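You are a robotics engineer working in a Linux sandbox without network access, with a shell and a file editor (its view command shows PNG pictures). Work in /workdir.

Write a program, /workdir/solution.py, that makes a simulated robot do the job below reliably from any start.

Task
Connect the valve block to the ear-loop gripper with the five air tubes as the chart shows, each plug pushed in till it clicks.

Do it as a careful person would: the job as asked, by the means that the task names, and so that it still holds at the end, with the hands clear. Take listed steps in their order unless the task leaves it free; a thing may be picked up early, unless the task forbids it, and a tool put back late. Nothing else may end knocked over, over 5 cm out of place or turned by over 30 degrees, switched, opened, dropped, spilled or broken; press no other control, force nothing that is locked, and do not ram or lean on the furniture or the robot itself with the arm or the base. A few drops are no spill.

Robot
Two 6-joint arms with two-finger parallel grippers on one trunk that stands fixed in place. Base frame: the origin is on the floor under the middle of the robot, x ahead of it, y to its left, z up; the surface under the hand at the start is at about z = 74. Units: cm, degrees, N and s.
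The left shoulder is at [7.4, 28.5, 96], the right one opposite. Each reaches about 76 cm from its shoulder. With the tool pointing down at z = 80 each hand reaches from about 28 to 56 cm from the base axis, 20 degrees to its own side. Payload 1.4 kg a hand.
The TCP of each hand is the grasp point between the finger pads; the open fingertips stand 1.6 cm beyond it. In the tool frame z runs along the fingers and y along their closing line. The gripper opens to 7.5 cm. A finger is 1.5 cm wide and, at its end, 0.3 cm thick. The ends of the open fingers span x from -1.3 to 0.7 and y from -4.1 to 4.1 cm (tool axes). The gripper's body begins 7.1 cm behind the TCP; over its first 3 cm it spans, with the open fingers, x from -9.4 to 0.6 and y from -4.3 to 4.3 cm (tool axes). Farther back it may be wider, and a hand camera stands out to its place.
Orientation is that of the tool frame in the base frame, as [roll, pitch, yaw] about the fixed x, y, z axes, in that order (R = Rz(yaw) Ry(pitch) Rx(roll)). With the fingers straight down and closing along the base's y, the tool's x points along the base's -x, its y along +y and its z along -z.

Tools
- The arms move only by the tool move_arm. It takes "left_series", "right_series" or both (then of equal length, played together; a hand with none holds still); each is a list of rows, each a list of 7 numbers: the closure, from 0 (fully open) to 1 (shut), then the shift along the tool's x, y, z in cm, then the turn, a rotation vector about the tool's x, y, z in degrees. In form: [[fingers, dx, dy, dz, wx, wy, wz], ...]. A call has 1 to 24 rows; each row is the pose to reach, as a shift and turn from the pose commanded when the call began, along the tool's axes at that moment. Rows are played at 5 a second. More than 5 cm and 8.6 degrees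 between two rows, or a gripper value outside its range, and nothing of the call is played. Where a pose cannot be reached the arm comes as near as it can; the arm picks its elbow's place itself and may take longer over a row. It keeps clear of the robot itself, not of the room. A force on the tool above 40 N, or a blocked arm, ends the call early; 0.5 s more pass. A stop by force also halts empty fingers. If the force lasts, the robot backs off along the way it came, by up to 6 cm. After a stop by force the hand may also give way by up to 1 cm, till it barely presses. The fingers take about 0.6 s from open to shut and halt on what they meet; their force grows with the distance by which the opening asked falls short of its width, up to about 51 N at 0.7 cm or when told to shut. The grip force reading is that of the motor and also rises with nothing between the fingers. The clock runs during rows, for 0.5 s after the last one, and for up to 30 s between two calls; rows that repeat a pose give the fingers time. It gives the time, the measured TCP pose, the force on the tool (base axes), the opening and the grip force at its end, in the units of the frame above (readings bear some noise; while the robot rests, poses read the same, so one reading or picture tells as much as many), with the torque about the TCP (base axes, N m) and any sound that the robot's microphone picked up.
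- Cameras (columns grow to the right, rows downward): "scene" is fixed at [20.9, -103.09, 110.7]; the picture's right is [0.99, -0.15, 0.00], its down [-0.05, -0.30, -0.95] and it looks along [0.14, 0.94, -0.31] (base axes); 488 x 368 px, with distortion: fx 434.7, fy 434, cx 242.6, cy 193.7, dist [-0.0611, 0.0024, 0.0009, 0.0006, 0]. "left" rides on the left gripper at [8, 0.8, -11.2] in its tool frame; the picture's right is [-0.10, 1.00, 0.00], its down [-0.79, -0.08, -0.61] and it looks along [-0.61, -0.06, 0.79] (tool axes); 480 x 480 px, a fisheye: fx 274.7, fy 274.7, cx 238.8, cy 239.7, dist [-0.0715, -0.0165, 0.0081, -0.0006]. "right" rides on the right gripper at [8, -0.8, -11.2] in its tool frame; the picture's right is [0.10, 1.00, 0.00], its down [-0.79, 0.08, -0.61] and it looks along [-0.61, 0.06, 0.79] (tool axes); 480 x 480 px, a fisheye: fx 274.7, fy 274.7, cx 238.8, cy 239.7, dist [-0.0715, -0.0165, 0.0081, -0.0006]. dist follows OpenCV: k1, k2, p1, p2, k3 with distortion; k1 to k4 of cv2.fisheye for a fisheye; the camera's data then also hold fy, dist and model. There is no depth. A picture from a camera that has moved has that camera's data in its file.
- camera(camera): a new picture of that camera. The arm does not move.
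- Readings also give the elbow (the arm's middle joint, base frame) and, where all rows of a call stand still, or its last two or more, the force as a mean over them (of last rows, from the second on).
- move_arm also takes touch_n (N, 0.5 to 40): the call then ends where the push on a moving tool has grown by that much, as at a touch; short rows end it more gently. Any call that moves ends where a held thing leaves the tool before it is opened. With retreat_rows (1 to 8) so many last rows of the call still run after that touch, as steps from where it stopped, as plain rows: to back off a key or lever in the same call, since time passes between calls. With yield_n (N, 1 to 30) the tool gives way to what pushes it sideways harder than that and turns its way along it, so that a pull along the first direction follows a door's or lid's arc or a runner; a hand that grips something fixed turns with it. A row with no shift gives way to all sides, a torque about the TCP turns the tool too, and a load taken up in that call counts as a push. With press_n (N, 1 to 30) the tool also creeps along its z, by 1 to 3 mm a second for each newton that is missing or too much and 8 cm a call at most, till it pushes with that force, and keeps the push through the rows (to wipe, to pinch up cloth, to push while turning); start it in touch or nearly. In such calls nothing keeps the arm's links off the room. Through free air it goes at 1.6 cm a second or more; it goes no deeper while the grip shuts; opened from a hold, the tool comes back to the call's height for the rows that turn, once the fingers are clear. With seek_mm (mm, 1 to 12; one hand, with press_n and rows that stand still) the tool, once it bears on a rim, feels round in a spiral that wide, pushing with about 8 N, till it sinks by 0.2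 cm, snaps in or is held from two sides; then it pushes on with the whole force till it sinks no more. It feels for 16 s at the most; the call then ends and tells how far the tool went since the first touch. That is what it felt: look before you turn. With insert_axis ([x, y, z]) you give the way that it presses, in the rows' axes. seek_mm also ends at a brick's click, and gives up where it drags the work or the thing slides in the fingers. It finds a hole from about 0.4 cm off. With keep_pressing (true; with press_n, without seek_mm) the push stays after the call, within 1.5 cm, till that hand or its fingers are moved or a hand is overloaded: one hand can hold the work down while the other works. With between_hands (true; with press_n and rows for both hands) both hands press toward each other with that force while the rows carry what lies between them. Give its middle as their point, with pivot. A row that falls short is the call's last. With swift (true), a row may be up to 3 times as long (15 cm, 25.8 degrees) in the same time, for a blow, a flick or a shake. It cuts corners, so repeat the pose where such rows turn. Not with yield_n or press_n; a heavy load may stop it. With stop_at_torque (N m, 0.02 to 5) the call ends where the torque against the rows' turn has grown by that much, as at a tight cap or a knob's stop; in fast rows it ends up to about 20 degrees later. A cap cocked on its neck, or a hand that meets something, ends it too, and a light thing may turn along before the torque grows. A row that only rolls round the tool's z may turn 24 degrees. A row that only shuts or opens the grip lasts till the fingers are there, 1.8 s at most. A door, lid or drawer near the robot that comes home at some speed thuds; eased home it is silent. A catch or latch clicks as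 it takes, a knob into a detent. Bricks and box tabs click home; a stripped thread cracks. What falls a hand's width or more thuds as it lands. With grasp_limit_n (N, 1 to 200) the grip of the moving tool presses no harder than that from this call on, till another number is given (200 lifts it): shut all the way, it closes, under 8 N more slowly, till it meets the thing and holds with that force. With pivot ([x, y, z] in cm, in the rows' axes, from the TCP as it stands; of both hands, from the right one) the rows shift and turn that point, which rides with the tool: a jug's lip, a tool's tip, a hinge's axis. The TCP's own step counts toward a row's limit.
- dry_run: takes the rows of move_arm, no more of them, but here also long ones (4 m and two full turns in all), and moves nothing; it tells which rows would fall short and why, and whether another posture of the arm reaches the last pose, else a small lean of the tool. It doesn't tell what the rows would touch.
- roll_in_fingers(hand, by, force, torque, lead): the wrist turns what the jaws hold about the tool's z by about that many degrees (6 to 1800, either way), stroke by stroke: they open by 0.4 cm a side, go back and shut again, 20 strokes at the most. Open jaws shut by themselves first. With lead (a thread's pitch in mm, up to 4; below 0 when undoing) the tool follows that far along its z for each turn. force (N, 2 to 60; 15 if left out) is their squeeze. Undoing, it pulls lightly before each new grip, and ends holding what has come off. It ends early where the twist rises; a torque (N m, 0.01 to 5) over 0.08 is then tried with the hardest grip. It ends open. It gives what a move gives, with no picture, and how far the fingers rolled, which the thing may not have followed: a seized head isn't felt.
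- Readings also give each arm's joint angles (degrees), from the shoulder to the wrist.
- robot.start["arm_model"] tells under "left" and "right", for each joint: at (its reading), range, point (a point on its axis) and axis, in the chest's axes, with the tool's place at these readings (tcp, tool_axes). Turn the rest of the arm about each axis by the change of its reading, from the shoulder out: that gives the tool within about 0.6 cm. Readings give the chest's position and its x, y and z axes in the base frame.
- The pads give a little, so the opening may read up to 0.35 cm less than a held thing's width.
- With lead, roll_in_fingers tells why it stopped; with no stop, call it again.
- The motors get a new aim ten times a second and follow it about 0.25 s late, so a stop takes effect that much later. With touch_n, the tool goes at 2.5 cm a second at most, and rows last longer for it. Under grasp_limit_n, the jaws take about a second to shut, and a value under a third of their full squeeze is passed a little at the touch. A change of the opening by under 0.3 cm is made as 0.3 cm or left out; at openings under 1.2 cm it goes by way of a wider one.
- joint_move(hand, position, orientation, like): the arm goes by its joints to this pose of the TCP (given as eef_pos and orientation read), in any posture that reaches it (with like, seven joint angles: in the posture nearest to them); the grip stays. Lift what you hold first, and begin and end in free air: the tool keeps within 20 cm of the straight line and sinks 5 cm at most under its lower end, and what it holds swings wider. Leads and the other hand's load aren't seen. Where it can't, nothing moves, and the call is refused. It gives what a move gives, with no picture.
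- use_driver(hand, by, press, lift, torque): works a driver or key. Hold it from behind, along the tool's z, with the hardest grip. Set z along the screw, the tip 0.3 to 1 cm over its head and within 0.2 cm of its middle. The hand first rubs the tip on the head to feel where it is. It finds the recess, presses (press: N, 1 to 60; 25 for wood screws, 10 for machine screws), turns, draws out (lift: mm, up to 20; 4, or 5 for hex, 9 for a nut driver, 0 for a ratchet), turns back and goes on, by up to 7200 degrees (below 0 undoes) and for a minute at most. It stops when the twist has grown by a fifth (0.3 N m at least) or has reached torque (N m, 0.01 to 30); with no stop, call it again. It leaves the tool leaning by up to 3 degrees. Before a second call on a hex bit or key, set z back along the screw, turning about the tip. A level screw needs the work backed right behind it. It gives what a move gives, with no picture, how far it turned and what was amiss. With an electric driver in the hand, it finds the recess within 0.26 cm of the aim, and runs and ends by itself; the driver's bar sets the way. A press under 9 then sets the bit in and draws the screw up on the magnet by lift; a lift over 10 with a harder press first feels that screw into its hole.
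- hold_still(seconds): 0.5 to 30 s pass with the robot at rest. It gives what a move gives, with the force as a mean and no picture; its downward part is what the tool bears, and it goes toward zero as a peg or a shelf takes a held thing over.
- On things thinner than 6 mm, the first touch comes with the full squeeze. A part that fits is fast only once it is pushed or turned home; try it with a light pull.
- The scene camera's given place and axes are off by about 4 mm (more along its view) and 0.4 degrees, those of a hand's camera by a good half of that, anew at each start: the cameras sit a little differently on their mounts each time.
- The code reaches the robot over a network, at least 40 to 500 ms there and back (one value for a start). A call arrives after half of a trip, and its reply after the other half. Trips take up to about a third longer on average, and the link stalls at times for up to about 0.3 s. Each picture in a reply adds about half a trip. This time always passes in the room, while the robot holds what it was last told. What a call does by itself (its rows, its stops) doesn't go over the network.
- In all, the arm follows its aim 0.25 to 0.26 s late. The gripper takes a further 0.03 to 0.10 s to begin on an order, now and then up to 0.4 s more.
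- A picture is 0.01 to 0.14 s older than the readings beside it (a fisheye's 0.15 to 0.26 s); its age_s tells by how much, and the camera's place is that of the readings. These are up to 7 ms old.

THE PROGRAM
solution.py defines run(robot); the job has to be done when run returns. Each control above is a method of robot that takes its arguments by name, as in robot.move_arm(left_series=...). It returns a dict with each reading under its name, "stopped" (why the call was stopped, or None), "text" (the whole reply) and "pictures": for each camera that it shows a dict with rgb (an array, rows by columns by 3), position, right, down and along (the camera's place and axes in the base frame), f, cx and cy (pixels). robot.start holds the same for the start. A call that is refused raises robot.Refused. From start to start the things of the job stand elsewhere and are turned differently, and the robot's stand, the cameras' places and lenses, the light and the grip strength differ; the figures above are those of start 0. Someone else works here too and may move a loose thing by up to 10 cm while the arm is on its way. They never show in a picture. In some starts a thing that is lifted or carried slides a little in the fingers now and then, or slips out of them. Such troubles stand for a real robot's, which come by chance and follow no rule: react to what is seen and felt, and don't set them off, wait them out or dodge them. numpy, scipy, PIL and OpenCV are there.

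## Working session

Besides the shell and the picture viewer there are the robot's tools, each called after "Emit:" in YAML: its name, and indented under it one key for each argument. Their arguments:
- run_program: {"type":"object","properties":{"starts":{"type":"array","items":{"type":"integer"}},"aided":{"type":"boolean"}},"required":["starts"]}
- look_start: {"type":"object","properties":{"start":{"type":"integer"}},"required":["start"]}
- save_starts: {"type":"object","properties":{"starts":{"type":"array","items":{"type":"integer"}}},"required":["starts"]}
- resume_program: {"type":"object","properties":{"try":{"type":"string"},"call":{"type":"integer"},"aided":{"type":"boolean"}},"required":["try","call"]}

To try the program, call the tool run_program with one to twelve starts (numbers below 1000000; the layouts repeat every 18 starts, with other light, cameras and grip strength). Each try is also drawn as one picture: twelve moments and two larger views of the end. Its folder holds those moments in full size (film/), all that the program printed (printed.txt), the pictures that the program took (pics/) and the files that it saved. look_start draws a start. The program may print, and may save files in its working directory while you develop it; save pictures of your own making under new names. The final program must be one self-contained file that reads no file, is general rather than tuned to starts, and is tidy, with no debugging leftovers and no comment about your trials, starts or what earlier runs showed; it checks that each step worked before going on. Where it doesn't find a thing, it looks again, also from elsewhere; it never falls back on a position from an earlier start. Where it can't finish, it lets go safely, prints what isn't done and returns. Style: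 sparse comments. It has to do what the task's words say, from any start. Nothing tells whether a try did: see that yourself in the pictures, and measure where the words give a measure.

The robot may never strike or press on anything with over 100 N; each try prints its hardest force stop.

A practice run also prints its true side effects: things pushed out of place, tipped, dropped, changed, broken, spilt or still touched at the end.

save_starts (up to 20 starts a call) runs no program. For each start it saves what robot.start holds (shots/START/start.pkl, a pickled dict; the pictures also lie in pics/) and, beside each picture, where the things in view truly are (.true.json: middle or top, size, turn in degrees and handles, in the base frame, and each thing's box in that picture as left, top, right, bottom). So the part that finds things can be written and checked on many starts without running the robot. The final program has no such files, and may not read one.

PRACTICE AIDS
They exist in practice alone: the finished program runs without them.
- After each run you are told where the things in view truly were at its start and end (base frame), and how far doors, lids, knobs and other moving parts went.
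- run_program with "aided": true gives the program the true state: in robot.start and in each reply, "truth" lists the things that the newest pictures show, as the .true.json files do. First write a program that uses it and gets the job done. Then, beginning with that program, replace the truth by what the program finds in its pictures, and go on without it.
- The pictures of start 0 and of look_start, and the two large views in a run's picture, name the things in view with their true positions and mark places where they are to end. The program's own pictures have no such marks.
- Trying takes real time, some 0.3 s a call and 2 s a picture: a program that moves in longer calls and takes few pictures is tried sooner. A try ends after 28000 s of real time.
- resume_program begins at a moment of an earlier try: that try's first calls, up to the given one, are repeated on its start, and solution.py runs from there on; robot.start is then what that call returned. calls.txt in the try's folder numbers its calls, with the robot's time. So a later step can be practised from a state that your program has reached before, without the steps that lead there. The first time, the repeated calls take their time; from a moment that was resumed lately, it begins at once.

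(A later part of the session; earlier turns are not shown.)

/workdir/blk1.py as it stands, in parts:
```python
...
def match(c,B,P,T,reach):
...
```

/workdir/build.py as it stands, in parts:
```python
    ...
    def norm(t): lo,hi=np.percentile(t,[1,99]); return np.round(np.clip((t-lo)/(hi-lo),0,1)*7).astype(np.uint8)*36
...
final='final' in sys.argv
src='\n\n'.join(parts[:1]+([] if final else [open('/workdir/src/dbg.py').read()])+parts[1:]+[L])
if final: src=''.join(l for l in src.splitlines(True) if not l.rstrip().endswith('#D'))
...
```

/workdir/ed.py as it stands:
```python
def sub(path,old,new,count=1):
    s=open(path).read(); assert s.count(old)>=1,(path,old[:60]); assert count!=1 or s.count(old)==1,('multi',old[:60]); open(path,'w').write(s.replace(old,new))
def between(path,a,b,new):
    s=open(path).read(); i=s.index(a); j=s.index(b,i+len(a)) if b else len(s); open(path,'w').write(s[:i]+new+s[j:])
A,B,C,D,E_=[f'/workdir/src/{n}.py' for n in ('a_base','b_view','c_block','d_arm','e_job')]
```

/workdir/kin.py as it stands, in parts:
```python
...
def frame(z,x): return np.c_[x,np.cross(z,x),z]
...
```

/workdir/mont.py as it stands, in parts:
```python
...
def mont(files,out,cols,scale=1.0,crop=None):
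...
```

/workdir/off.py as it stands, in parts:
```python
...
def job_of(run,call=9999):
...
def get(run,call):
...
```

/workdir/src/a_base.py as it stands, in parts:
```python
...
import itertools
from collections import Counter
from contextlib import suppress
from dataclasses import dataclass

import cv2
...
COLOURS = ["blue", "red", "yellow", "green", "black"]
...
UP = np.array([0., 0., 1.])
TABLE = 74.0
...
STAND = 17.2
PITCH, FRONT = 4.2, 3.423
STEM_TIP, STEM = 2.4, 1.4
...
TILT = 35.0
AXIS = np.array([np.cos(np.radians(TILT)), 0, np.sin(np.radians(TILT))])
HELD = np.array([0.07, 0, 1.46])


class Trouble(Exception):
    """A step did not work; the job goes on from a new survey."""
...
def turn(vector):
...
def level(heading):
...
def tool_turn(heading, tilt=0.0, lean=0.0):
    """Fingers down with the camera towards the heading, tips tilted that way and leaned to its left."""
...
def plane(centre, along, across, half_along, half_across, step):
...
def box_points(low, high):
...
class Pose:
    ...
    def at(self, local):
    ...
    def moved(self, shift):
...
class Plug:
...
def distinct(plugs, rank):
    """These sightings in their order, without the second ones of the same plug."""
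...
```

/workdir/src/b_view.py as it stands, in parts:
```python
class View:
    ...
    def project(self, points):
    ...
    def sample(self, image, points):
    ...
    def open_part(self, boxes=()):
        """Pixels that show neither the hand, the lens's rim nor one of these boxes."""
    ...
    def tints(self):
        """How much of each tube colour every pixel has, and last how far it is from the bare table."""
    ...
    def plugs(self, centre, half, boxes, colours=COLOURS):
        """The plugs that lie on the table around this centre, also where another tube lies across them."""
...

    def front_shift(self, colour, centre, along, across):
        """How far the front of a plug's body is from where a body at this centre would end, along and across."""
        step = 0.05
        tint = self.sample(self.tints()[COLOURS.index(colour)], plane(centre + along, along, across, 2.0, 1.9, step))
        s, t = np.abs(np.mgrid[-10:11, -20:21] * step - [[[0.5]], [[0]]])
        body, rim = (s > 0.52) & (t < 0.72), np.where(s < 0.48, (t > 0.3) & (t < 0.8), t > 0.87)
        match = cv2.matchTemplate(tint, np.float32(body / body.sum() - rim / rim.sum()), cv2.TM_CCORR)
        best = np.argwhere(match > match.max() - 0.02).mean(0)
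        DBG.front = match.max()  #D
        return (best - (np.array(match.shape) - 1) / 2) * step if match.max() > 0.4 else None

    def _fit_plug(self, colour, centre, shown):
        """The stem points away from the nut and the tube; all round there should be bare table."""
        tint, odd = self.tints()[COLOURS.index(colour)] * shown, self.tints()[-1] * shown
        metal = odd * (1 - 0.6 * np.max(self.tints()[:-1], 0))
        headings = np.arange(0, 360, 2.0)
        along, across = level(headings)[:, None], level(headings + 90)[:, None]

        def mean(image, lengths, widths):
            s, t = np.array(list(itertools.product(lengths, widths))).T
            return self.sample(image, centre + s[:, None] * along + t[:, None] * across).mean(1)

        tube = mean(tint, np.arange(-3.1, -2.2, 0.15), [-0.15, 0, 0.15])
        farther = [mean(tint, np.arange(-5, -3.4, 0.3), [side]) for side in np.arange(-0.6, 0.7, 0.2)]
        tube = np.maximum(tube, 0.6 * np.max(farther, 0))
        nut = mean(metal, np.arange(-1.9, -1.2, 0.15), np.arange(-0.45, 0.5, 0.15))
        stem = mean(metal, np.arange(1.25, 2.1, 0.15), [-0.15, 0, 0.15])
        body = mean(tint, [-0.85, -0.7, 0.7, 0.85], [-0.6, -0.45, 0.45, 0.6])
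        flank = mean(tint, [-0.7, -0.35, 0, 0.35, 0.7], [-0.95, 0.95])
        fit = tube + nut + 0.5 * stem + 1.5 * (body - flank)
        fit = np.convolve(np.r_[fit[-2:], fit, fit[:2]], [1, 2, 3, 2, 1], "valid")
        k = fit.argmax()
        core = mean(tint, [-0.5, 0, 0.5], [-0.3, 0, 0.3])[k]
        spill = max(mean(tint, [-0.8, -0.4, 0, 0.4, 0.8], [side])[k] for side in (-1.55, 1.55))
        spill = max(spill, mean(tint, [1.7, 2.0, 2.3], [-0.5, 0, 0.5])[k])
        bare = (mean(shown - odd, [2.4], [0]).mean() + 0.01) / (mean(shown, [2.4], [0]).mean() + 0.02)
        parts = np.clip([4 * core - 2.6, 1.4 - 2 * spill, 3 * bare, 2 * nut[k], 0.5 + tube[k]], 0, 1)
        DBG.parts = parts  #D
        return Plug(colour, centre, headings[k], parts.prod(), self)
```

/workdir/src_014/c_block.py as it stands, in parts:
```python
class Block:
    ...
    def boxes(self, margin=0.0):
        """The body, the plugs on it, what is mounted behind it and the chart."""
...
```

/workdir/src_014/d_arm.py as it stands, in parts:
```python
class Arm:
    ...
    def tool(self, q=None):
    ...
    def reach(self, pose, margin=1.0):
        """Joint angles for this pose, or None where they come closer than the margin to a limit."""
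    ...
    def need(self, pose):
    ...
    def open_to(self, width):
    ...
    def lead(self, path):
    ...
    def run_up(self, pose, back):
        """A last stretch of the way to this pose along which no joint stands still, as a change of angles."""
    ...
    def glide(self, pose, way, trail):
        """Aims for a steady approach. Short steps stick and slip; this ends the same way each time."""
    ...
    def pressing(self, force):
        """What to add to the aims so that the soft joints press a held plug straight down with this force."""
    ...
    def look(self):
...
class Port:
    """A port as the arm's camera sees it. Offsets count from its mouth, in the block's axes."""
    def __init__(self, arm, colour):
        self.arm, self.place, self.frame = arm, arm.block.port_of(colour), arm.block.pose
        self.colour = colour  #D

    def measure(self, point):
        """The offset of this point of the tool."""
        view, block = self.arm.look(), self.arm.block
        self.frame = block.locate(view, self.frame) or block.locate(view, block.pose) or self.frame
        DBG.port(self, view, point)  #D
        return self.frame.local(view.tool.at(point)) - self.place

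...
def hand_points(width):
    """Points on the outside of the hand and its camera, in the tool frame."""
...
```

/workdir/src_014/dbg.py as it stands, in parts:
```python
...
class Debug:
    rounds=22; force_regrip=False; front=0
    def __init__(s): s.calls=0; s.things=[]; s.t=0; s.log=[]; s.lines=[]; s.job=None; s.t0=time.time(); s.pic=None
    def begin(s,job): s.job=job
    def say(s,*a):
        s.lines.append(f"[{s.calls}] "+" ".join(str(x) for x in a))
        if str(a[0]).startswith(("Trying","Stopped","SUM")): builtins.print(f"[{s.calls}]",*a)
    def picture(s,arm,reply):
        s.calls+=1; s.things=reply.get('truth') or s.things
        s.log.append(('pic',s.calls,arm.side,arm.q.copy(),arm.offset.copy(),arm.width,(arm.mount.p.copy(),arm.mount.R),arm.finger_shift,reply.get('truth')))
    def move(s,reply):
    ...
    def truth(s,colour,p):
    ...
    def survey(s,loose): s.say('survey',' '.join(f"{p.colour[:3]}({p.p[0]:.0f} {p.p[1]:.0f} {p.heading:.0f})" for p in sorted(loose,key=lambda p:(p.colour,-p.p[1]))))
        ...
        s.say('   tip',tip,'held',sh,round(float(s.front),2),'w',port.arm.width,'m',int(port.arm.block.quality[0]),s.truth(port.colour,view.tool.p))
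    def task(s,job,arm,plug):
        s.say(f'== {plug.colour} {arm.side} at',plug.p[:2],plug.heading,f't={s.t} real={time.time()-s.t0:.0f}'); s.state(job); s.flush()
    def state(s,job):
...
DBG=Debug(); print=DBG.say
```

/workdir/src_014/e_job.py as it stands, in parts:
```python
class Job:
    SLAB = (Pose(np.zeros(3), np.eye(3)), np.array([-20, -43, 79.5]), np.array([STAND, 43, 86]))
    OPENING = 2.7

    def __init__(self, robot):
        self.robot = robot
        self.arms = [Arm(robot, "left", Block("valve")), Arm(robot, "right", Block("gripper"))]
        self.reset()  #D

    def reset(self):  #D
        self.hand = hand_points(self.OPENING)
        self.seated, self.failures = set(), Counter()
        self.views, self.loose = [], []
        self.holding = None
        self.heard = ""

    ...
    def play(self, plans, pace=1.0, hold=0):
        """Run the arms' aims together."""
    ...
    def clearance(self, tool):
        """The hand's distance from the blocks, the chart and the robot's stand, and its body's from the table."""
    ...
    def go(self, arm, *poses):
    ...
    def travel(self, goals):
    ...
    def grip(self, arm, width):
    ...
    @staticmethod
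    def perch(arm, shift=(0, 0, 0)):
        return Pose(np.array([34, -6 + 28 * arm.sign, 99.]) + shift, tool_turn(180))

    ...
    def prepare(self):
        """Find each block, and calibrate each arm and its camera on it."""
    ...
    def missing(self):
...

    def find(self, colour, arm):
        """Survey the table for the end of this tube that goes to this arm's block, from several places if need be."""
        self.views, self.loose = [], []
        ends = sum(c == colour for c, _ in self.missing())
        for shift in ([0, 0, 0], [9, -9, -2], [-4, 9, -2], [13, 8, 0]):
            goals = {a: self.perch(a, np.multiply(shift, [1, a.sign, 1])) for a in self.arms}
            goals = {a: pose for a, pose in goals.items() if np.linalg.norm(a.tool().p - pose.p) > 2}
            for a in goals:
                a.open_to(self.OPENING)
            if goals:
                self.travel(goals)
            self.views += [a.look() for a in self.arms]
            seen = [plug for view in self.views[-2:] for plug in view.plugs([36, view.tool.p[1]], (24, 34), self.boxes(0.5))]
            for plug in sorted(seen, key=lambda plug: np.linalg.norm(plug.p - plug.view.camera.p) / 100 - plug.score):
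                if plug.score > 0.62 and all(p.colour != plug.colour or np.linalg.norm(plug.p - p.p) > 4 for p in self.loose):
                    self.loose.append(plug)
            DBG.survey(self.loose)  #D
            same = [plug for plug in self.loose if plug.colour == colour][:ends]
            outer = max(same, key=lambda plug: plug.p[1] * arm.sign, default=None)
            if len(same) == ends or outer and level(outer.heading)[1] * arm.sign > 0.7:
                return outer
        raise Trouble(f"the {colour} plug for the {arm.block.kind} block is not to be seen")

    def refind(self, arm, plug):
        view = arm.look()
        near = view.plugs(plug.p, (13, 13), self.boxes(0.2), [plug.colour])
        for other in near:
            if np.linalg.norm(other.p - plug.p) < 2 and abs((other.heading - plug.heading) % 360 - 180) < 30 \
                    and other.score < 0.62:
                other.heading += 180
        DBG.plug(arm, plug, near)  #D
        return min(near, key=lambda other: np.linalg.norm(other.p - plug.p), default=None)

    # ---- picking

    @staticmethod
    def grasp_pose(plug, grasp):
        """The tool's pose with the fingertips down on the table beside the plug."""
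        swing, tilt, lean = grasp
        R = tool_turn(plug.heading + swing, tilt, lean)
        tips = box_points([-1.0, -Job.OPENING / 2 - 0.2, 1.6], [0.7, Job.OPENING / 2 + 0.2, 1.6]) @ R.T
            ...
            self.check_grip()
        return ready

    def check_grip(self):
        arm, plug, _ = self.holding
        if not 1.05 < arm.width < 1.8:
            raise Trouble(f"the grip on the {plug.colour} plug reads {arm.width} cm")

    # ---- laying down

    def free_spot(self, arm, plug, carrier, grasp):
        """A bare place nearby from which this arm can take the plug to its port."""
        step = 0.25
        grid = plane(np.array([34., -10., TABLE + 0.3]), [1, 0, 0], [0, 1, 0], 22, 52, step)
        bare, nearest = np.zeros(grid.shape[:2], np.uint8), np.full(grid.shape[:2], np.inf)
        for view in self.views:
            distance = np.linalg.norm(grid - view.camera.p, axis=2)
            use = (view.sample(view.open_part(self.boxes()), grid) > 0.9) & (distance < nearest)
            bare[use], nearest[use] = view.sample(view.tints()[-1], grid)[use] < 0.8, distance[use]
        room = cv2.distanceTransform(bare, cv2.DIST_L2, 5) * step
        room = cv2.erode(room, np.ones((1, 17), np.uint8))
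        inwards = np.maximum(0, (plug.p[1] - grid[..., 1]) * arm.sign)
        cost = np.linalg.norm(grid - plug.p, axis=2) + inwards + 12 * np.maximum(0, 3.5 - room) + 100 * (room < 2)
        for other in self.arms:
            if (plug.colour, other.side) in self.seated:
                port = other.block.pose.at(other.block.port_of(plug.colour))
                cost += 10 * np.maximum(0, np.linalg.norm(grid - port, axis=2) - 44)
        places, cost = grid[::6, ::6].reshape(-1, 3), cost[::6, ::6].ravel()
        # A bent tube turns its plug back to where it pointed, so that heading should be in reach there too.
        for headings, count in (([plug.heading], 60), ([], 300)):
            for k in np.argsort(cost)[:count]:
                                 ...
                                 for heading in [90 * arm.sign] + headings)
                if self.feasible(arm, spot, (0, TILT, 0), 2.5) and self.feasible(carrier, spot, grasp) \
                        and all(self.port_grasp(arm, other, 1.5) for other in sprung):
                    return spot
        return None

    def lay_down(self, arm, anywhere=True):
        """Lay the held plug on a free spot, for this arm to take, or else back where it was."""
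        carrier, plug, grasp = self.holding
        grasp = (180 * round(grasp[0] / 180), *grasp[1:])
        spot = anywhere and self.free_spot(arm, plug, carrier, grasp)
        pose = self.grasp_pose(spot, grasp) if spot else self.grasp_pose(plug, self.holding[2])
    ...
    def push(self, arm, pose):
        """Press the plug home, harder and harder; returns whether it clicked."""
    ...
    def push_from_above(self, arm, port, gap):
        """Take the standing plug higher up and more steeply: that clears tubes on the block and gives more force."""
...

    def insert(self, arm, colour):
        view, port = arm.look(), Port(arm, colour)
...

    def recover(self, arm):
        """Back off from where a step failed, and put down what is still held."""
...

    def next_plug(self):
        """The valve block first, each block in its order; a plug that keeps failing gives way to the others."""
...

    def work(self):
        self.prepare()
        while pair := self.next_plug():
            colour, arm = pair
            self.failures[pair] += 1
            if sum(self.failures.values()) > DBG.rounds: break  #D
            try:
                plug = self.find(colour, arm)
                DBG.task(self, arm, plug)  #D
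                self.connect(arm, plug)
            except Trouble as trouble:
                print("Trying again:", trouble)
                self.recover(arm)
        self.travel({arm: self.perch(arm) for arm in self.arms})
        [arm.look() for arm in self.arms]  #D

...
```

View /workdir/v/a.png

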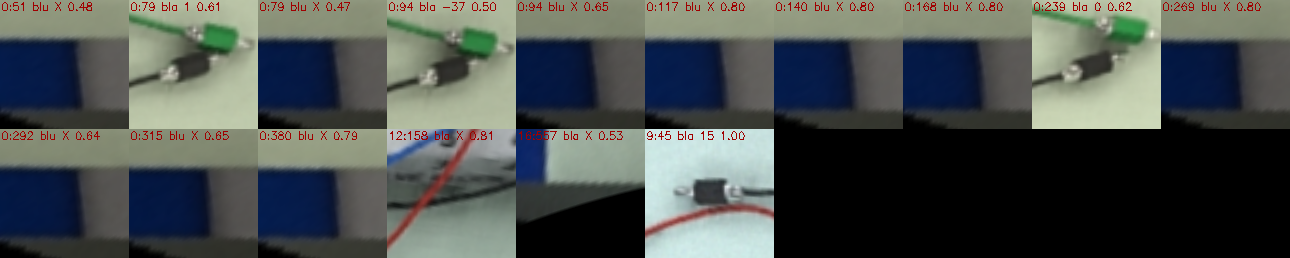

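```bash
cd /workdir; grep -l "heard: pop" runs/01*/log.txt; grep -h "heard" runs/014*/log.txt | sed 's/.*heard/heard/' | sort | uniq -c; grep -n "pop" runs/014*/log.txt | cut -c1-120; python3 - <<'E'
from ed import *
sub(B,"        spill = max(spill, mean(tint, [1.7, 2.0, 2.3], [-0.5, 0, 0.5])[k])\n","        spill = max(spill, mean(tint, [1.7, 2.0, 2.3], [-0.5, 0, 0.5])[k], 2 * mean(tint, [2.4], [0]).mean())\n")
sub(A,"from collections import Counter\n","from collections import Counter, namedtuple\n")
sub(A,"from dataclasses import dataclass\n","from dataclasses import dataclass, replace\n")
sub(A,"HELD = np.array([0.07, 0, 1.46])\n","HELD = np.array([0.07, 0, 1.46])\nNARROW, WIDE = 2.7, 3.7\nGrasp = namedtuple(\"Grasp\", \"swing tilt lean\")\n")
sub(B,"    def front_shift(","""    def in_the_way(self, plug, heading, opening, boxes):
        \"\"\"The colour and the nearest point of another tube that fingers opened so wide would meet at this plug.\"\"\"
        grid = plane(np.array([-0.5, 0, -0.45]), [1, 0, 0], [0, 1, 0], 2.5, opening / 2 + 0.5, 0.1)
        s, t = np.abs(grid[..., 0]), np.abs(grid[..., 1])
        grid = Pose(plug.p, turn(UP * heading)).at(grid)
        zone = (self.sample(self.open_part(boxes), grid) > 0.9) & ((t > 1.0) | ((s > 1.2) & (t > 0.7)))
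        hits = {c: grid[zone & (self.sample(tint, grid) > (0.9 if c == "black" else 0.6))]
                for c, tint in zip(COLOURS, self.tints()) if c != plug.colour}
        colour = max(hits, key=lambda c: len(hits[c]))
        print("   foreign", opening, colour, len(hits[colour]))  #D
        return (colour, min(hits[colour], key=lambda p: np.linalg.norm(p - plug.p))) if len(hits[colour]) > 25 else None

    def front_shift(""")

sub(E_,"    OPENING = 2.7\n","")
sub(E_,"hand_points(self.OPENING)","hand_points(WIDE)")
sub(E_,"        self.seated, self.failures = set(), Counter()\n","        self.seated, self.rounds, self.tidied = set(), Counter(), Counter()\n")
sub(E_,"""    def perch(arm, shift=(0, 0, 0)):
        return Pose(np.array([34, -6 + 28 * arm.sign, 99.]) + shift, tool_turn(180))""","""    def perch(arm, ahead=0, outwards=0, up=0, tilt=0):
        return Pose(np.array([34. + ahead, -6 + (28 + outwards) * arm.sign, 99 + up]), tool_turn(180, -tilt))""")
between(E_,"    def find(self","    # ---- laying down",'''    def find(self, colour, arm):
        """Survey the table for the end of this tube that goes to this arm's block, from several places if need be."""
        self.views, seen, outer = [], [], None
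        ends = sum(c == colour for c, _ in self.missing())
        for place in ((0, 0, 0, 0), (7, -7, -4, 22), (-4, 9, -2, 0), (7, 8, -4, 22), (-5, -8, -2, 0)):
            goals = {a: self.perch(a, *place) for a in self.arms}
            goals = {a: pose for a, pose in goals.items()
                     if np.linalg.norm(a.tool().p - pose.p) > 2 and a.reach(pose) is not None}
            for a in goals:
                a.open_to(NARROW)
            if goals:
                self.travel(goals)
            for a in self.arms:
                self.views.append(a.look())
                seen += self.views[-1].plugs([37, a.tool().p[1]], (23, 34), self.boxes(0.5))
            seen = distinct(seen, lambda plug: np.linalg.norm(plug.p - plug.view.camera.p) / 100 - plug.score)
            self.loose = [plug for plug in seen if plug.score > 0.6]
            DBG.survey(self.loose)  #D
            same = [plug for plug in seen if plug.colour == colour][:ends]
            outer = max(same, key=lambda plug: plug.p[1] * arm.sign, default=None)
            if outer and len(same) < ends and level(outer.heading)[1] * arm.sign < 0.7:
                outer = None
            if outer and outer.score > 0.6 and (min(p.score for p in same) > 0.6 or level(outer.heading)[1] * arm.sign > 0.7):
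                break
        return outer

    def refind(self, arm, plug):
        view = arm.look()
        near = view.plugs(plug.p, (13, 13), self.boxes(0.2), [plug.colour])
        for other in near:
            if np.linalg.norm(other.p - plug.p) < 2 and level(other.heading) @ level(plug.heading) < -0.85 \\
                    and other.score < plug.score - 0.15:
                other.heading += 180
        DBG.plug(arm, plug, near)  #D
        return min(near, key=lambda other: np.linalg.norm(other.p - plug.p) - 10 * other.score, default=None)

    # ---- picking

    @staticmethod
    def grasp_pose(plug, grasp):
        """The tool's pose with the fingertips down on the table beside the plug."""
        R = tool_turn(plug.heading + grasp.swing, grasp.tilt + DBG.pick_tilt * (grasp.tilt == TILT), grasp.lean)  #D
        if not DBG.pick_tilt:  #D
          R = tool_turn(plug.heading + grasp.swing, grasp.tilt, grasp.lean)
        tips = box_points([-1.0, -NARROW / 2 - 0.2, 1.6], [0.7, NARROW / 2 + 0.2, 1.6]) @ R.T
        p = plug.p - R @ HELD
        if grasp.tilt != TILT or grasp.lean:
            p = p + R[:, 2] * (TABLE - p[2] - tips[:, 2].min()) / R[2, 2]
        return Pose(p, R)

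    @staticmethod
    def hover(pose):
        return pose.moved(1.5 * UP - 5 * pose.R[:, 2])

    def feasible(self, arm, plug, grasp, margin=1.0):
        pose = self.grasp_pose(plug, grasp)
        poses = (pose, self.hover(pose))
        return all(self.clearance(p) > 0.6 * margin for p in poses) and \\
            all(arm.reach(p, 4 * margin) is not None for p in poses)

    def port_grasp(self, arm, plug, margin=1.0):
        grasps = (Grasp(swing, TILT, 0) for swing in (0, 9, -9, 17, -17))
        return next((grasp for grasp in grasps if self.feasible(arm, plug, grasp, margin)), None)

    def any_grasp(self, arm, plug):
        options = itertools.product((0, 15, -15, 30, -30, 45, -45), (0, 180), (0, 18, -18, TILT), (0, 12, -12, 24, -24))
        options = sorted(options, key=lambda o: abs(o[0]) + o[1] / 9 + abs(o[2] - 10) / 3 + 1.5 * abs(o[3]))
        grasps = (Grasp(swing + flip, tilt, lean) for swing, flip, tilt, lean in options)
        return next((grasp for grasp in grasps if self.feasible(arm, plug, grasp)), None)

    def obstacle(self, plug, grasp, opening):
        """The colour and place of another tube or plug that lies where the fingers go."""
        heading = plug.heading + grasp.swing
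        for other in self.loose:
            s, t, _ = (other.p - plug.p) @ turn(UP * heading)
            if other.colour != plug.colour and -3 - grasp.tilt / 8 < s < 1.5 and abs(t) < opening / 2 + 1.25:
                return other.colour, other.p
        return plug.view.in_the_way(plug, heading, opening, self.boxes(0.2))

    def approach(self, arm, plug, plan):
        """Hover over the plug, following it where it was moved. Returns the grasp, or None where there is none."""
        arm.open_to(NARROW)
        for _ in range(4):
            grasp = plan(arm, plug)
            if grasp is None:
                return None
            self.travel({arm: self.hover(self.grasp_pose(plug, grasp))})
            seen = self.refind(arm, plug)
            if seen is None:
                raise Trouble(f"the {plug.colour} plug is not where it was")
            settled = np.linalg.norm(seen.p - plug.p) < 2.5 and level(seen.heading) @ level(plug.heading) > 0.97
            plug.p, plug.heading, plug.score, plug.view = seen.p, seen.heading, seen.score, seen.view
            if settled:
                return plan(arm, plug)
        raise Trouble(f"the {plug.colour} plug does not stay put")

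    def straddle(self, arm, plug, grasp, exact):
        """Lower the open fingers round the plug; returns whether they came to rest in the right place."""
        back = UP if exact else -self.grasp_pose(plug, grasp).R[:, 2]
        way = arm.run_up(self.grasp_pose(plug, grasp), 2.4 * back)
        trail, height = arm.trail(way), 1.5
        axes = turn(UP * (plug.heading + 180 * round(grasp.swing / 180))).T[:2]
        for _ in range(6):
            self.play({arm: arm.glide(self.grasp_pose(plug, grasp).moved(height * back), way, trail)}, 0.7)
            shift = arm.look().front_shift(plug.colour, plug.p, *axes)
            if shift is None:
                return False
            plug.p = plug.p + shift @ axes
            error = self.grasp_pose(plug, grasp).p - arm.tool().p
            print("   glide", height, shift, round(float(DBG.front), 2), "err", axes @ error, error[2].round(2), DBG.truth(plug.colour, plug.p))  #D
            if height > 0:
                trail = arm.aim - arm.q
                height = -0.5 if np.linalg.norm(error + height * back) < 1.2 else height
            elif np.all(np.abs(axes @ error) < [0.25 if exact else 0.6, 0.5]) and error[2] > -0.5:
                return True
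        return False

    def pick(self, arm, plug, grasp, exact):
        arm.open_to(NARROW if grasp.lean or self.obstacle(plug, grasp, WIDE) else WIDE)
        ready = self.straddle(arm, plug, grasp, exact)
        pose = self.grasp_pose(plug, grasp)
        if ready:
            self.holding = arm, plug, grasp
            self.grip(arm, 0)
            print("   width", arm.width, arm.tool().p - pose.p, tuple(grasp))  #D
        self.go(arm, pose.moved(1.5 * UP), self.hover(pose))
        if not ready:
            raise Trouble(f"the fingers do not get round the {plug.colour} plug")
        self.check_grip()

    def check_grip(self):
        arm, plug, _ = self.holding
        if not 1.05 < arm.width < 1.8:
            raise Trouble(f"the grip on the {plug.colour} plug reads {arm.width} cm")

    # ---- shifting tubes

    def stretches(self, colour, near):
        """Free stretches of this tube in the survey's pictures, the nearest first."""
        found = [spot for view in self.views for spot in view.stretches(colour, near, (20, 22), self.boxes(0.5))
                 if np.linalg.norm((spot.p - view.camera.p)[:2]) < 32]
        return sorted(found, key=lambda spot: np.linalg.norm(spot.p - near))

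    def drag(self, moves):
        """Pinch a tube at the first of these stretches that a hand reaches, and move it by the shift given with it."""
        grasps = [Grasp(swing + flip, tilt, lean) for swing, tilt, lean in
                  ((0, 10, 0), (0, -15, 0), (25, 10, 0), (-25, 10, 0), (0, 10, 15), (0, 10, -15)) for flip in (0, 180)]
        for spot, shift in moves[:60]:
            goal = replace(spot, p=spot.p + shift)
            for arm, grasp in itertools.product(sorted(self.arms, key=lambda a: abs(a.points[0, 1] - spot.p[1])), grasps):
                if self.feasible(arm, spot, grasp) and self.feasible(arm, goal, grasp):
                    print("   drag", spot.colour, spot.p[:2], round(spot.heading), shift[:2], arm.side, tuple(grasp))  #D
                    self.pinch(arm, spot, grasp)
                    start, end = (self.grasp_pose(place, grasp) for place in (spot, goal))
                    self.go(arm, start.moved(1.8 * UP), end.moved(1.8 * UP), end.moved(0.5 * UP))
                    self.grip(arm, NARROW)
                    self.go(arm, self.hover(end))
                    return True
        return False

    def pinch(self, arm, spot, grasp):
        arm.open_to(NARROW)
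        self.travel({arm: self.hover(self.grasp_pose(spot, grasp))})
        near = arm.look().stretches(spot.colour, spot.p, (4, 4), self.boxes(0.2))
        if near:
            seen = min(near, key=lambda other: np.linalg.norm(other.p - spot.p))
            across = level(seen.heading + 90)
            spot.p = spot.p + across * ((seen.p - spot.p) @ across)
        pose = self.grasp_pose(spot, grasp)
        arm.open_to(2.0)
        self.play({arm: arm.lead([arm.need(pose.moved(-pose.R[:, 2] * depth)) for depth in (2.5, -0.5)])}, 0.4)
        self.grip(arm, 0)
        print("   pinched", len(near), arm.width, arm.tool().p - pose.p)  #D
        if not 0.05 < arm.width < 0.6:
            self.grip(arm, NARROW)
            raise Trouble(f"the fingers missed the {spot.colour} tube")

    def make_room(self, plug, colour, place):
        """Move the tube that is in the way away from the plug, or else the plug's own tube away from it."""
        self.tidied[plug.colour] += 1
        moves = []
        for tube, sense in ((colour, 1), (plug.colour, -1)):
            for spot in self.stretches(tube, plug.p):
                across, distance = level(spot.heading + 90), np.linalg.norm(spot.p - plug.p)
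                shift = across * np.copysign(4 + 0.2 * distance, sense * (place - plug.p) @ across)
                moves.append((distance + 5 * ((sense < 0) == self.tidied[plug.colour] % 2), spot, shift))
        return self.drag([move[1:] for move in sorted(moves, key=lambda move: move[0])])

    def pull_out(self, colour, arm, plug):
        """Pull a plug that is hidden or out of reach towards the middle of the table, by its tube."""
        middle = (STAND + 5 + arm.block.pose.p[0] - FRONT) / 2
        near = plug.p if plug else np.array([middle, arm.block.pose.p[1] + 12 * arm.sign, TABLE])
        moves = [(spot, np.array([np.clip(1.5 * (middle - spot.p[0]), -9, 9), 0 if plug else 5 * arm.sign, 0]))
                 for spot in self.stretches(colour, near)]
        if not self.drag([(spot, shift) for spot, shift in moves if np.linalg.norm(shift) > 4]):
            raise Trouble(f"no hand gets at the {colour} plug for the {arm.block.kind} block")

''')
sub(E_,"self.feasible(arm, spot, (0, TILT, 0), 2.5)","self.feasible(arm, spot, Grasp(0, TILT, 0), 2.5)")
sub(E_,"        grasp = (180 * round(grasp[0] / 180), *grasp[1:])\n","        grasp = grasp._replace(swing=180 * round(grasp.swing / 180))\n")
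between(E_,"    def insert(self","    def recover(",'''    def stem_tip(self, view, colour):
        """Where the held plug's stem ends, in the tool frame; None where the plug does not show clearly."""
        shift = view.front_shift(colour, view.tool.at(HELD), view.tool.R @ AXIS, view.tool.R[:, 1], 0.6)
        print("   held", shift, round(float(DBG.front), 2))  #D
        if shift is not None and not -0.4 < shift[0] < 0.5:
            raise Trouble(f"the {colour} plug sits badly in the fingers")
        return None if shift is None else HELD + AXIS * (shift[0] + STEM_TIP)

    def rock(self, arm, port, stem, tip):
        """A plug that is askew in the fingers jams in the port's mouth; tilt it about its tip till it slides in."""
        tilt = TILT
        for change in ((-8, 7) if tip[0] > np.median(arm.fits) else (7, 13, -7)):
            angles = arm.reach(port.pose(stem, tip - 0.3 * UP, TILT + change))
            if tip[2] > -0.42 and angles is not None:
                tilt = TILT + change
                self.play({arm: arm.lead([angles + arm.pressing(force) for force in (4, 7)])}, 0.3, 1)
                print("   rock", change)  #D
                tip = port.measure(stem)
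        return tip, tilt

    def insert(self, arm, colour):
        port, stem = Port(arm, colour), self.stem_tip(arm.look(), colour)
        stem = HELD + AXIS * STEM_TIP if stem is None else stem
        self.travel({arm: port.pose(stem, [-1, 0, 5])})
        self.check_grip()
        port.measure(stem)
        stem = next(point for point in (self.stem_tip(port.view, colour), stem) if point is not None)
        way = arm.run_up(port.pose(stem, [0, 0, 0]), 2.4 * UP)
        trail = arm.trail(way)
        # How deep the plug sits in the fingers does not show. A tip that misses the port slides a little way on.
        depths = np.arange(-1, 1.05, 0.05)
        odds, bias = np.exp(-((depths - np.median(arm.fits)) / 0.5) ** 2), 0
        for _ in range(8):
            depth = depths[odds.argmax()]
            self.play({arm: arm.glide(port.pose(stem, [depth - bias, 0, 0.8]), way, trail)}, 0.7)
            self.check_grip()
            port.measure(stem)
            trail = arm.aim - arm.q
            aims = arm.glide(port.pose(stem, [depth - bias, 0, -0.45]), way, trail)
            self.play({arm: aims + [aims[-1] + arm.pressing(force) for force in (0, 1.5, 3, 4)]}, 0.7)
            print("   aim", round(depth, 2), round(bias, 2))  #D
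            tip, tilt = port.measure(stem), TILT
            odds *= 1 - 0.9 * np.exp(-((depths - tip[0] + 0.2) / 0.26) ** 2 - (tip[1] / 0.25) ** 2)
            if tip[2] < -0.16:
                tip, tilt = self.rock(arm, port, stem, tip)
            else:
                bias = np.clip(bias + 0.5 * (tip[0] - 0.25 - depth), -0.4, 0.4)
            if tip[2] < -0.28:
                clicked = self.push(arm, port.pose(stem, [*tip[:2], -STEM], tilt))
                tip = port.measure(stem)
                if clicked or tip[2] < -0.75:
                    break
            self.play({arm: [aims[-1]]}, 0.7)
        else:
            raise Trouble(f"the {colour} plug does not find its port")
        if tilt == TILT:
            arm.fits.append(tip[0])
        if not (clicked or self.push_from_above(arm, port, max(0.2, tip[2] + STEM))):
            raise Trouble(f"the {colour} plug does not click")
        self.seated.add((colour, arm.side))
        self.holding = None
        self.grip(arm, NARROW)
        self.go(arm, *(arm.tool().moved(port.frame.R @ way) for way in ([-2.5, 0, 1], [-6, 0, 8])))

    # ---- the whole job

    def connect(self, colour, arm):
        """Plug in this end of the tube, or take a step that makes that possible."""
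        plug = self.find(colour, arm)
        DBG.task(self, arm, plug, colour)  #D
        other = self.arms[arm is self.arms[0]]
        for carrier, plan in ((arm, self.port_grasp), (arm, self.any_grasp), (other, self.any_grasp)) if plug else ():
            grasp = self.approach(carrier, plug, plan)
            if grasp:
                obstacle = self.obstacle(plug, grasp, NARROW)
                if obstacle and self.tidied[colour] < 4 and self.make_room(plug, *obstacle):
                    return
                self.tidied[colour] = 0
                self.pick(carrier, plug, grasp, plan == self.port_grasp)
                return self.insert(arm, colour) if plan == self.port_grasp else self.lay_down(arm)
        self.pull_out(colour, arm, plug)

''')
between(E_,"    def next_plug(","        self.travel({arm: self.perch(arm) for arm in self.arms})\n        [arm",'''    def work(self):
        self.prepare()
        for patience in (9, 18):
            while pair := next((pair for pair in self.missing() if self.rounds[pair] < patience), None):
                self.rounds[pair] += 1
                if sum(self.rounds.values()) > DBG.rounds: return  #D
                try:
                    self.connect(*pair)
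                except Trouble as trouble:
                    print("Trying again:", trouble)
                    self.recover(pair[1])
''')
s=open(E_).read().replace("self.OPENING","NARROW"); open(E_,'w').write(s)
sub(B,"def front_shift(self, colour, centre, along, across):","def front_shift(self, colour, centre, along, across, needed=0.4):")
sub(B,"if match.max() > 0.4 else None","if match.max() > needed else None")
sub(D,"""        view, block = self.arm.look(), self.arm.block
""","""        view = self.view = self.arm.look()
        block = self.arm.block
""")
sub(D,"        self.colour = colour  #D\n","        self.view = None\n        self.colour = colour  #D\n")
G='/workdir/src/dbg.py'
sub(G,"rounds=22; force_regrip=False; front=0","rounds=24; front=0; pick_tilt=0; tilts=[]")
sub(G,"""    def task(s,job,arm,plug):
        s.say(f'== {plug.colour} {arm.side} at',plug.p[:2],plug.heading,""","""    def task(s,job,arm,plug,colour):
        s.pick_tilt=s.tilts.pop(0) if s.tilts else 0
        s.say(f'== {colour} {arm.side} at',plug and plug.p[:2],plug and plug.heading,s.pick_tilt or '',""")
E
python3 build.py; cat > t9.py <<'E'
from off import *
import time
for s in (0,2,16):
    J=job_of(f'014_start{s}')
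    print([[a.reach(J.perch(a,*pl),3) is not None for a in J.arms] for pl in ((0, 0, 0, 0), (7, -7, -4, 22), (-4, 9, -2, 0), (7, 8, -4, 22), (-5, -8, -2, 0))])
from mont import mont
ims=[]
class Done(Exception): pass
for run,c0,c1,col in (('014_start16',12,14,'black'),('014_start9',12,14,'black'),('014_start12',12,14,'black'),('014_start0',253,255,'black'),('014_start12',159,0,'yellow'),('014_start9',403,405,'red')):
    J,a1,v1,T=get(run,c0); _,a0,v0,_=get(run,c0-1); J.views=[v0,v1]
    J.loose=distinct([p for v in J.views for p in v.plugs([37,v.tool.p[1]],(23,34),J.boxes(.5)) if p.score>.6],lambda p:np.linalg.norm(p.p-p.view.camera.p))
    def pinch(arm,spot,grasp): raise Done(spot)
    J.pinch=pinch; DBG.lines=[]; t=time.time()
    try:
        if c1:
            _,arm,v,_=get(run,c1); pl=v.plugs(v.tool.at([0,0,6]),(8,8),J.boxes(.2),[col])[0]; ob=J.obstacle(pl,Grasp(0,35,0),NARROW); print(run,pl.p,ob); J.make_room(pl,*ob)
        else:
            pl=min((p for p in J.loose if p.colour==col),key=lambda p:p.p[1]); J.pull_out(col,J.arms[1],pl)
    except Done as d: spot=d.args[0]
    print(DBG.lines,time.time()-t)
    v=spot.view; g=plane(np.r_[pl.p[:2],74.2],[-1,0,0],[0,-1,0],14,14,0.1); im=np.uint8(v.sample(v.rgb,g)[...,::-1]).copy()
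    px=lambda p:tuple(int(x) for x in (140-10*(p-pl.p)[1::-1]))
    for s in J.stretches(spot.colour,pl.p): cv2.circle(im,px(s.p),1,(255,0,255),-1)
    cv2.circle(im,px(spot.p),6,(0,0,255),1); ims.append(im)
mont(ims,'v/a.png',6)
E
python3 t9.py
```

```text
      1 heard: snap', 'stopped in row 3 (left hand): the force on the tool passed its limit at 40 N (the readings are from after the stop); the commanded pose is now the measured one']
     48 heard: snap']
      1 heard: thud']
67524 6434
[[True, True], [True, True], [True, True], [True, True], [True, True]]
[[True, True], [True, True], [True, True], [True, True], [True, True]]
[[True, True], [True, True], [True, True], [True, True], [True, True]]
014_start16 [27.04  7.17 74.7 ] ('blue', array([25.95,  7.25, 74.25]))
['[0]    foreign 2.7 blue 118', '[0]    drag blue [25.26 11.1 ] 98 [-4.82 -0.69] left (0, 10, 15)'] 0.3607606887817383
014_start9 [32.19  5.62 74.7 ] ('red', array([31.09,  5.66, 74.25]))
['[0]    foreign 2.7 red 95', '[0]    drag red [31.36 10.49] 90 [-4.99  0.03] left (0, 10, 0)'] 0.25067901611328125
014_start12 [23.03 13.98 74.7 ] ('blue', array([24.09, 14.32, 74.25]))
['[0]    foreign 2.7 blue 69', '[0]    drag blue [24.27 17.76] 91 [4.8  0.12] left (0, 10, 0)'] 0.4152212142944336
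014_start0 [ 39.14 -49.97  74.7 ] NoneTraceback (most recent call last):
  File "/workdir/t9.py", line 16, in <module>
    _,arm,v,_=get(run,c1); pl=v.plugs(v.tool.at([0,0,6]),(8,8),J.boxes(.2),[col])[0]; ob=J.obstacle(pl,Grasp(0,35,0),NARROW); print(run,pl.p,ob); J.make_room(pl,*ob)
                                                                                                                                                  ~~~~~~~~~~~^^^^^^^^
TypeError: Value after * must be an iterable, not NoneType
```

View /workdir/v/a.png

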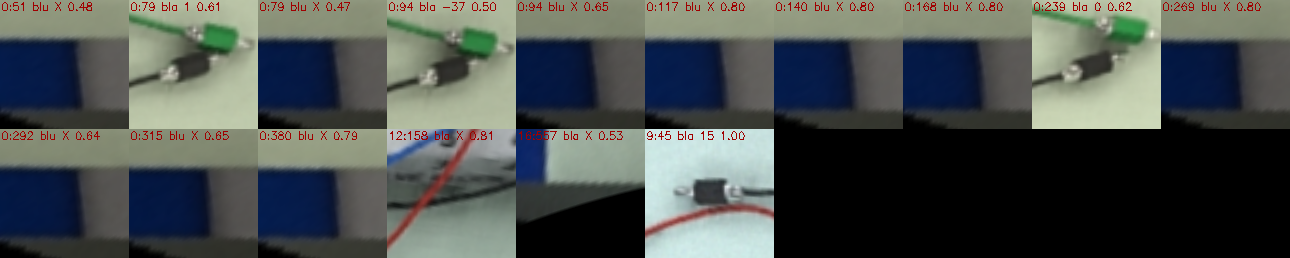

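```bash
cd /workdir; grep -B3 -A3 -h "thud\|40 N" runs/014*/log.txt | sed 's/  */ /g' | cut -c1-130; grep -l thud runs/014*/log.txt; sed -i "s/('014_start0',253,255,'black'),//" t9.py; python3 t9.py | tail -4
```

```text
[197] tip [ 0.14 -0.11 0.76] held [-0.02 0.09] 0.74 w 1.45 m 12 true [44.5, 1.9, 81.0] 80.0 1
[199] tip [ 0.25 0.02 -0.46] held [0.17 0.55] 0.63 w 1.45 m 11 true [44.5, 2.1, 79.8] 80.0 1
[200] push 15 of 23 [-0.59 0.24 -0.4 ]
[201] !! stopped in row 3 (left hand): the force on the tool passed its limit at 40 N (the readings are from after the stop); the 
[203] tip [ 0.22 0.01 -1.47] held [-0.37 0.43] 0.8 w 1.43 m 10 true [44.5, 2.1, 78.7] 80.0 1
[205] miss left [-0.33 0.28 -0.72] [ 0.37 -1.29 0.21 -0.68 1.66 0.61]
[208] survey blu(39 34 80) gre(33 30 92) gre(36 -27 276) red(28 35 88) yel(20 30 84) yel(16 -27 266)
--
[282] glide -0.5 [0.32 0.69] 0.88 err [0.34 0.39] 0.12 true [17.6, 10.5, 75.0] 29.0 105
[283] width 1.22 [ 0.43 0.12 -0.12] (30, 35.0, 0)
[284] lay [30. 10.61 75.86] True
[289] !! None ['heard: thud']
[291] survey blu(36 19 46) red(37 1 78) yel(30 14 114)
[291] == yellow left at [29.83 13.88] 114.0 t=421.8 real=877
[293] see [([29.57, 13.4], 114, 1.0, [2.48, -0.12])] true [31.1, 14.3, 74.8] 26.0 90
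runs/014_start9/log.txt
014_start9 [32.19  5.62 74.7 ] ('red', array([31.09,  5.66, 74.25]))
['[0]    foreign 2.7 red 95', '[0]    drag red [31.36 10.49] 90 [-4.99  0.03] left (0, 10, 0)'] 0.24265122413635254
014_start12 [23.03 13.98 74.7 ] ('blue', array([24.09, 14.32, 74.25]))
['[0]    foreign 2.7 blue 69', '[0]    drag blue [24.27 17.76] 91 [4.8  0.12] left (0, 10, 0)'] 0.40256786346435547Traceback (most recent call last):
  File "/workdir/t9.py", line 18, in <module>
    pl=min((p for p in J.loose if p.colour==col),key=lambda p:p.p[1]); J.pull_out(col,J.arms[1],pl)
                                                                       ~~~~~~~~~~^^^^^^^^^^^^^^^^^^
  File "/workdir/solution.py", line 963, in pull_out
    raise Trouble(f"no hand gets at the {colour} plug for the {arm.block.kind} block")
solution.Trouble: no hand gets at the yellow plug for the gripper block
```

View /workdir/v/a.png

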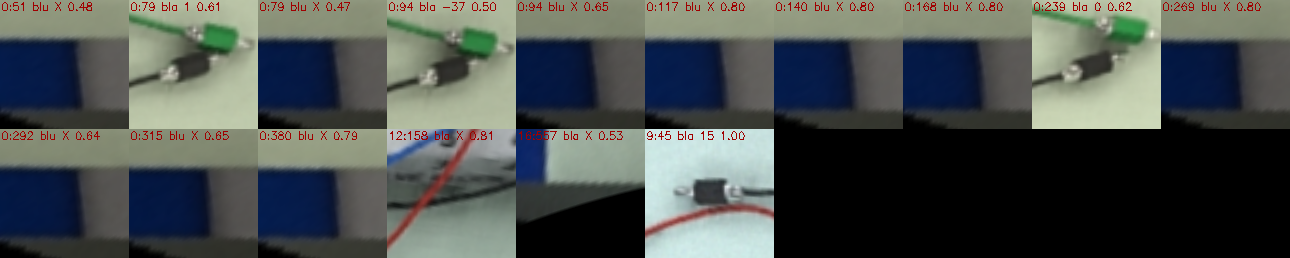

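```bash
cd /workdir; cat > t10.py <<'E'
from off import *
from mont import mont
J,a1,v1,T=get('014_start12',159); _,a0,v0,_=get('014_start12',158); J.views=[v0,v1]
S=J.stretches('yellow',np.array([16,-26.8,74.7])); print([(s.p[:2].round(0).tolist()) for s in S])
ims=[]
for v in J.views:
    im=np.uint8(v.rgb[...,::-1]*(0.6+0.4*v.open_part(J.boxes(.5)))[...,None]).copy()
    for s in S:
        if s.view is v: cv2.circle(im,tuple(int(x) for x in v.project(s.p)),1,(255,0,255),-1)
    ims.append(im[:260])
mont(ims,'v/a.png',2)
arm=J.arms[1]
for y in (-26,-20,-10,0):
  for x in (15,16,17,18,19,20):
    p=Plug('yellow',np.array([x,y,74.2]),90,1,None); print(x,y,[g and tuple(g) for g in (J.any_grasp(a,p) for a in J.arms)],end='; ')
  print()
E
python3 t10.py
```

```text
[[16.0, -23.0], [16.0, -22.0], [16.0, -21.0], [16.0, -18.0], [16.0, -17.0], [16.0, -15.0], [16.0, -13.0], [16.0, -12.0], [17.0, -11.0], [17.0, -10.0], [17.0, -9.0], [17.0, -7.0], [18.0, -8.0], [18.0, -6.0], [17.0, -6.0]]
15 -26 [None, None]; 16 -26 [None, None]; 17 -26 [None, None]; 18 -26 [None, (45, 35.0, 12)]; 19 -26 [(135, 35.0, 0), (45, 35.0, 0)]; 20 -26 [(135, 35.0, 0), (30, 35.0, 0)]; 
15 -20 [None, None]; 16 -20 [None, None]; 17 -20 [None, None]; 18 -20 [(135, 35.0, -12), (45, 35.0, 12)]; 19 -20 [(135, 35.0, 0), (45, 35.0, 0)]; 20 -20 [(0, -18, 24), (30, 35.0, 0)]; 
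15 -10 [None, None]; 16 -10 [None, None]; 17 -10 [None, None]; 18 -10 [(135, 35.0, -12), (45, 35.0, 12)]; 19 -10 [(135, 35.0, 0), (45, 35.0, 0)]; 20 -10 [(0, -18, 24), (30, 35.0, 0)]; 
15 0 [None, None]; 16 0 [None, None]; 17 0 [None, None]; 18 0 [(135, 35.0, -12), (45, 35.0, 12)]; 19 0 [(30, 18, 24), (45, 35.0, 0)]; 20 0 [(0, 0, 24), (30, 35.0, 0)]; 
```

View /workdir/v/a.png

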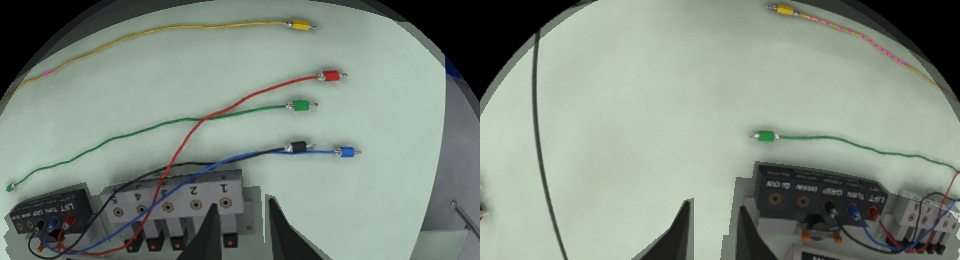

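```bash
cd /workdir; python3 - <<'E'
from ed import *
sub(E_,"def any_grasp(self, arm, plug):","def any_grasp(self, arm, *places):")
sub(E_,"""        return next((grasp for grasp in grasps if self.feasible(arm, plug, grasp)), None)

    def obstacle""","""        return next((grasp for grasp in grasps if all(self.feasible(arm, place, grasp) for place in places)), None)

    def obstacle""")
between(E_,"        grasps = [Grasp(swing + flip, tilt, lean) for swing, tilt, lean in\n","                    print(\"   drag\"",'''        for spot, shift in moves[:70]:
            goal = replace(spot, p=spot.p + shift)
            for arm in sorted(self.arms, key=lambda a: abs(a.points[0, 1] - spot.p[1])):
                grasp = abs(arm.points[0, 1] - spot.p[1]) < 42 and self.any_grasp(arm, spot, goal)
                if grasp:
''')
sub(E_,"view.stretches(colour, near, (20, 22), self.boxes(0.5))\n                 if np.linalg.norm((spot.p - view.camera.p)[:2]) < 32]","view.stretches(colour, [37, view.tool.p[1]], (23, 30), self.boxes(0.5))]")
sub(E_,"        found = [spot for view in self.views for spot in view.stretches","        found = [spot for view in self.views\n                 for spot in view.stretches")
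sub(E_,"        arm.open_to(2.0)\n","        arm.open_to(2.0 + 1.5 * abs(level(grasp.swing)[1]))\n")
E
python3 build.py; python3 t9.py | tail -5
```

```text
67359 6434
014_start12 [23.03 13.98 74.7 ] ('blue', array([24.09, 14.32, 74.25]))
['[0]    foreign 2.7 blue 69', '[0]    drag blue [24.25 17.67] 90 [4.78 0.01] left (0, 18, 0)'] 0.49787020683288574
['[0]    drag yellow [17.98 -6.63] 81 [9. 0.] left (135, 35.0, 0)'] 2.257958173751831
014_start9 [35.09  0.51 74.7 ] ('blue', array([36.18,  0.63, 74.25]))
['[0]    foreign 2.7 blue 167', '[0]    drag red [35.13 -1.77] 96 [-4.44 -0.49] right (180, 18, 0)'] 0.2233269214630127
```

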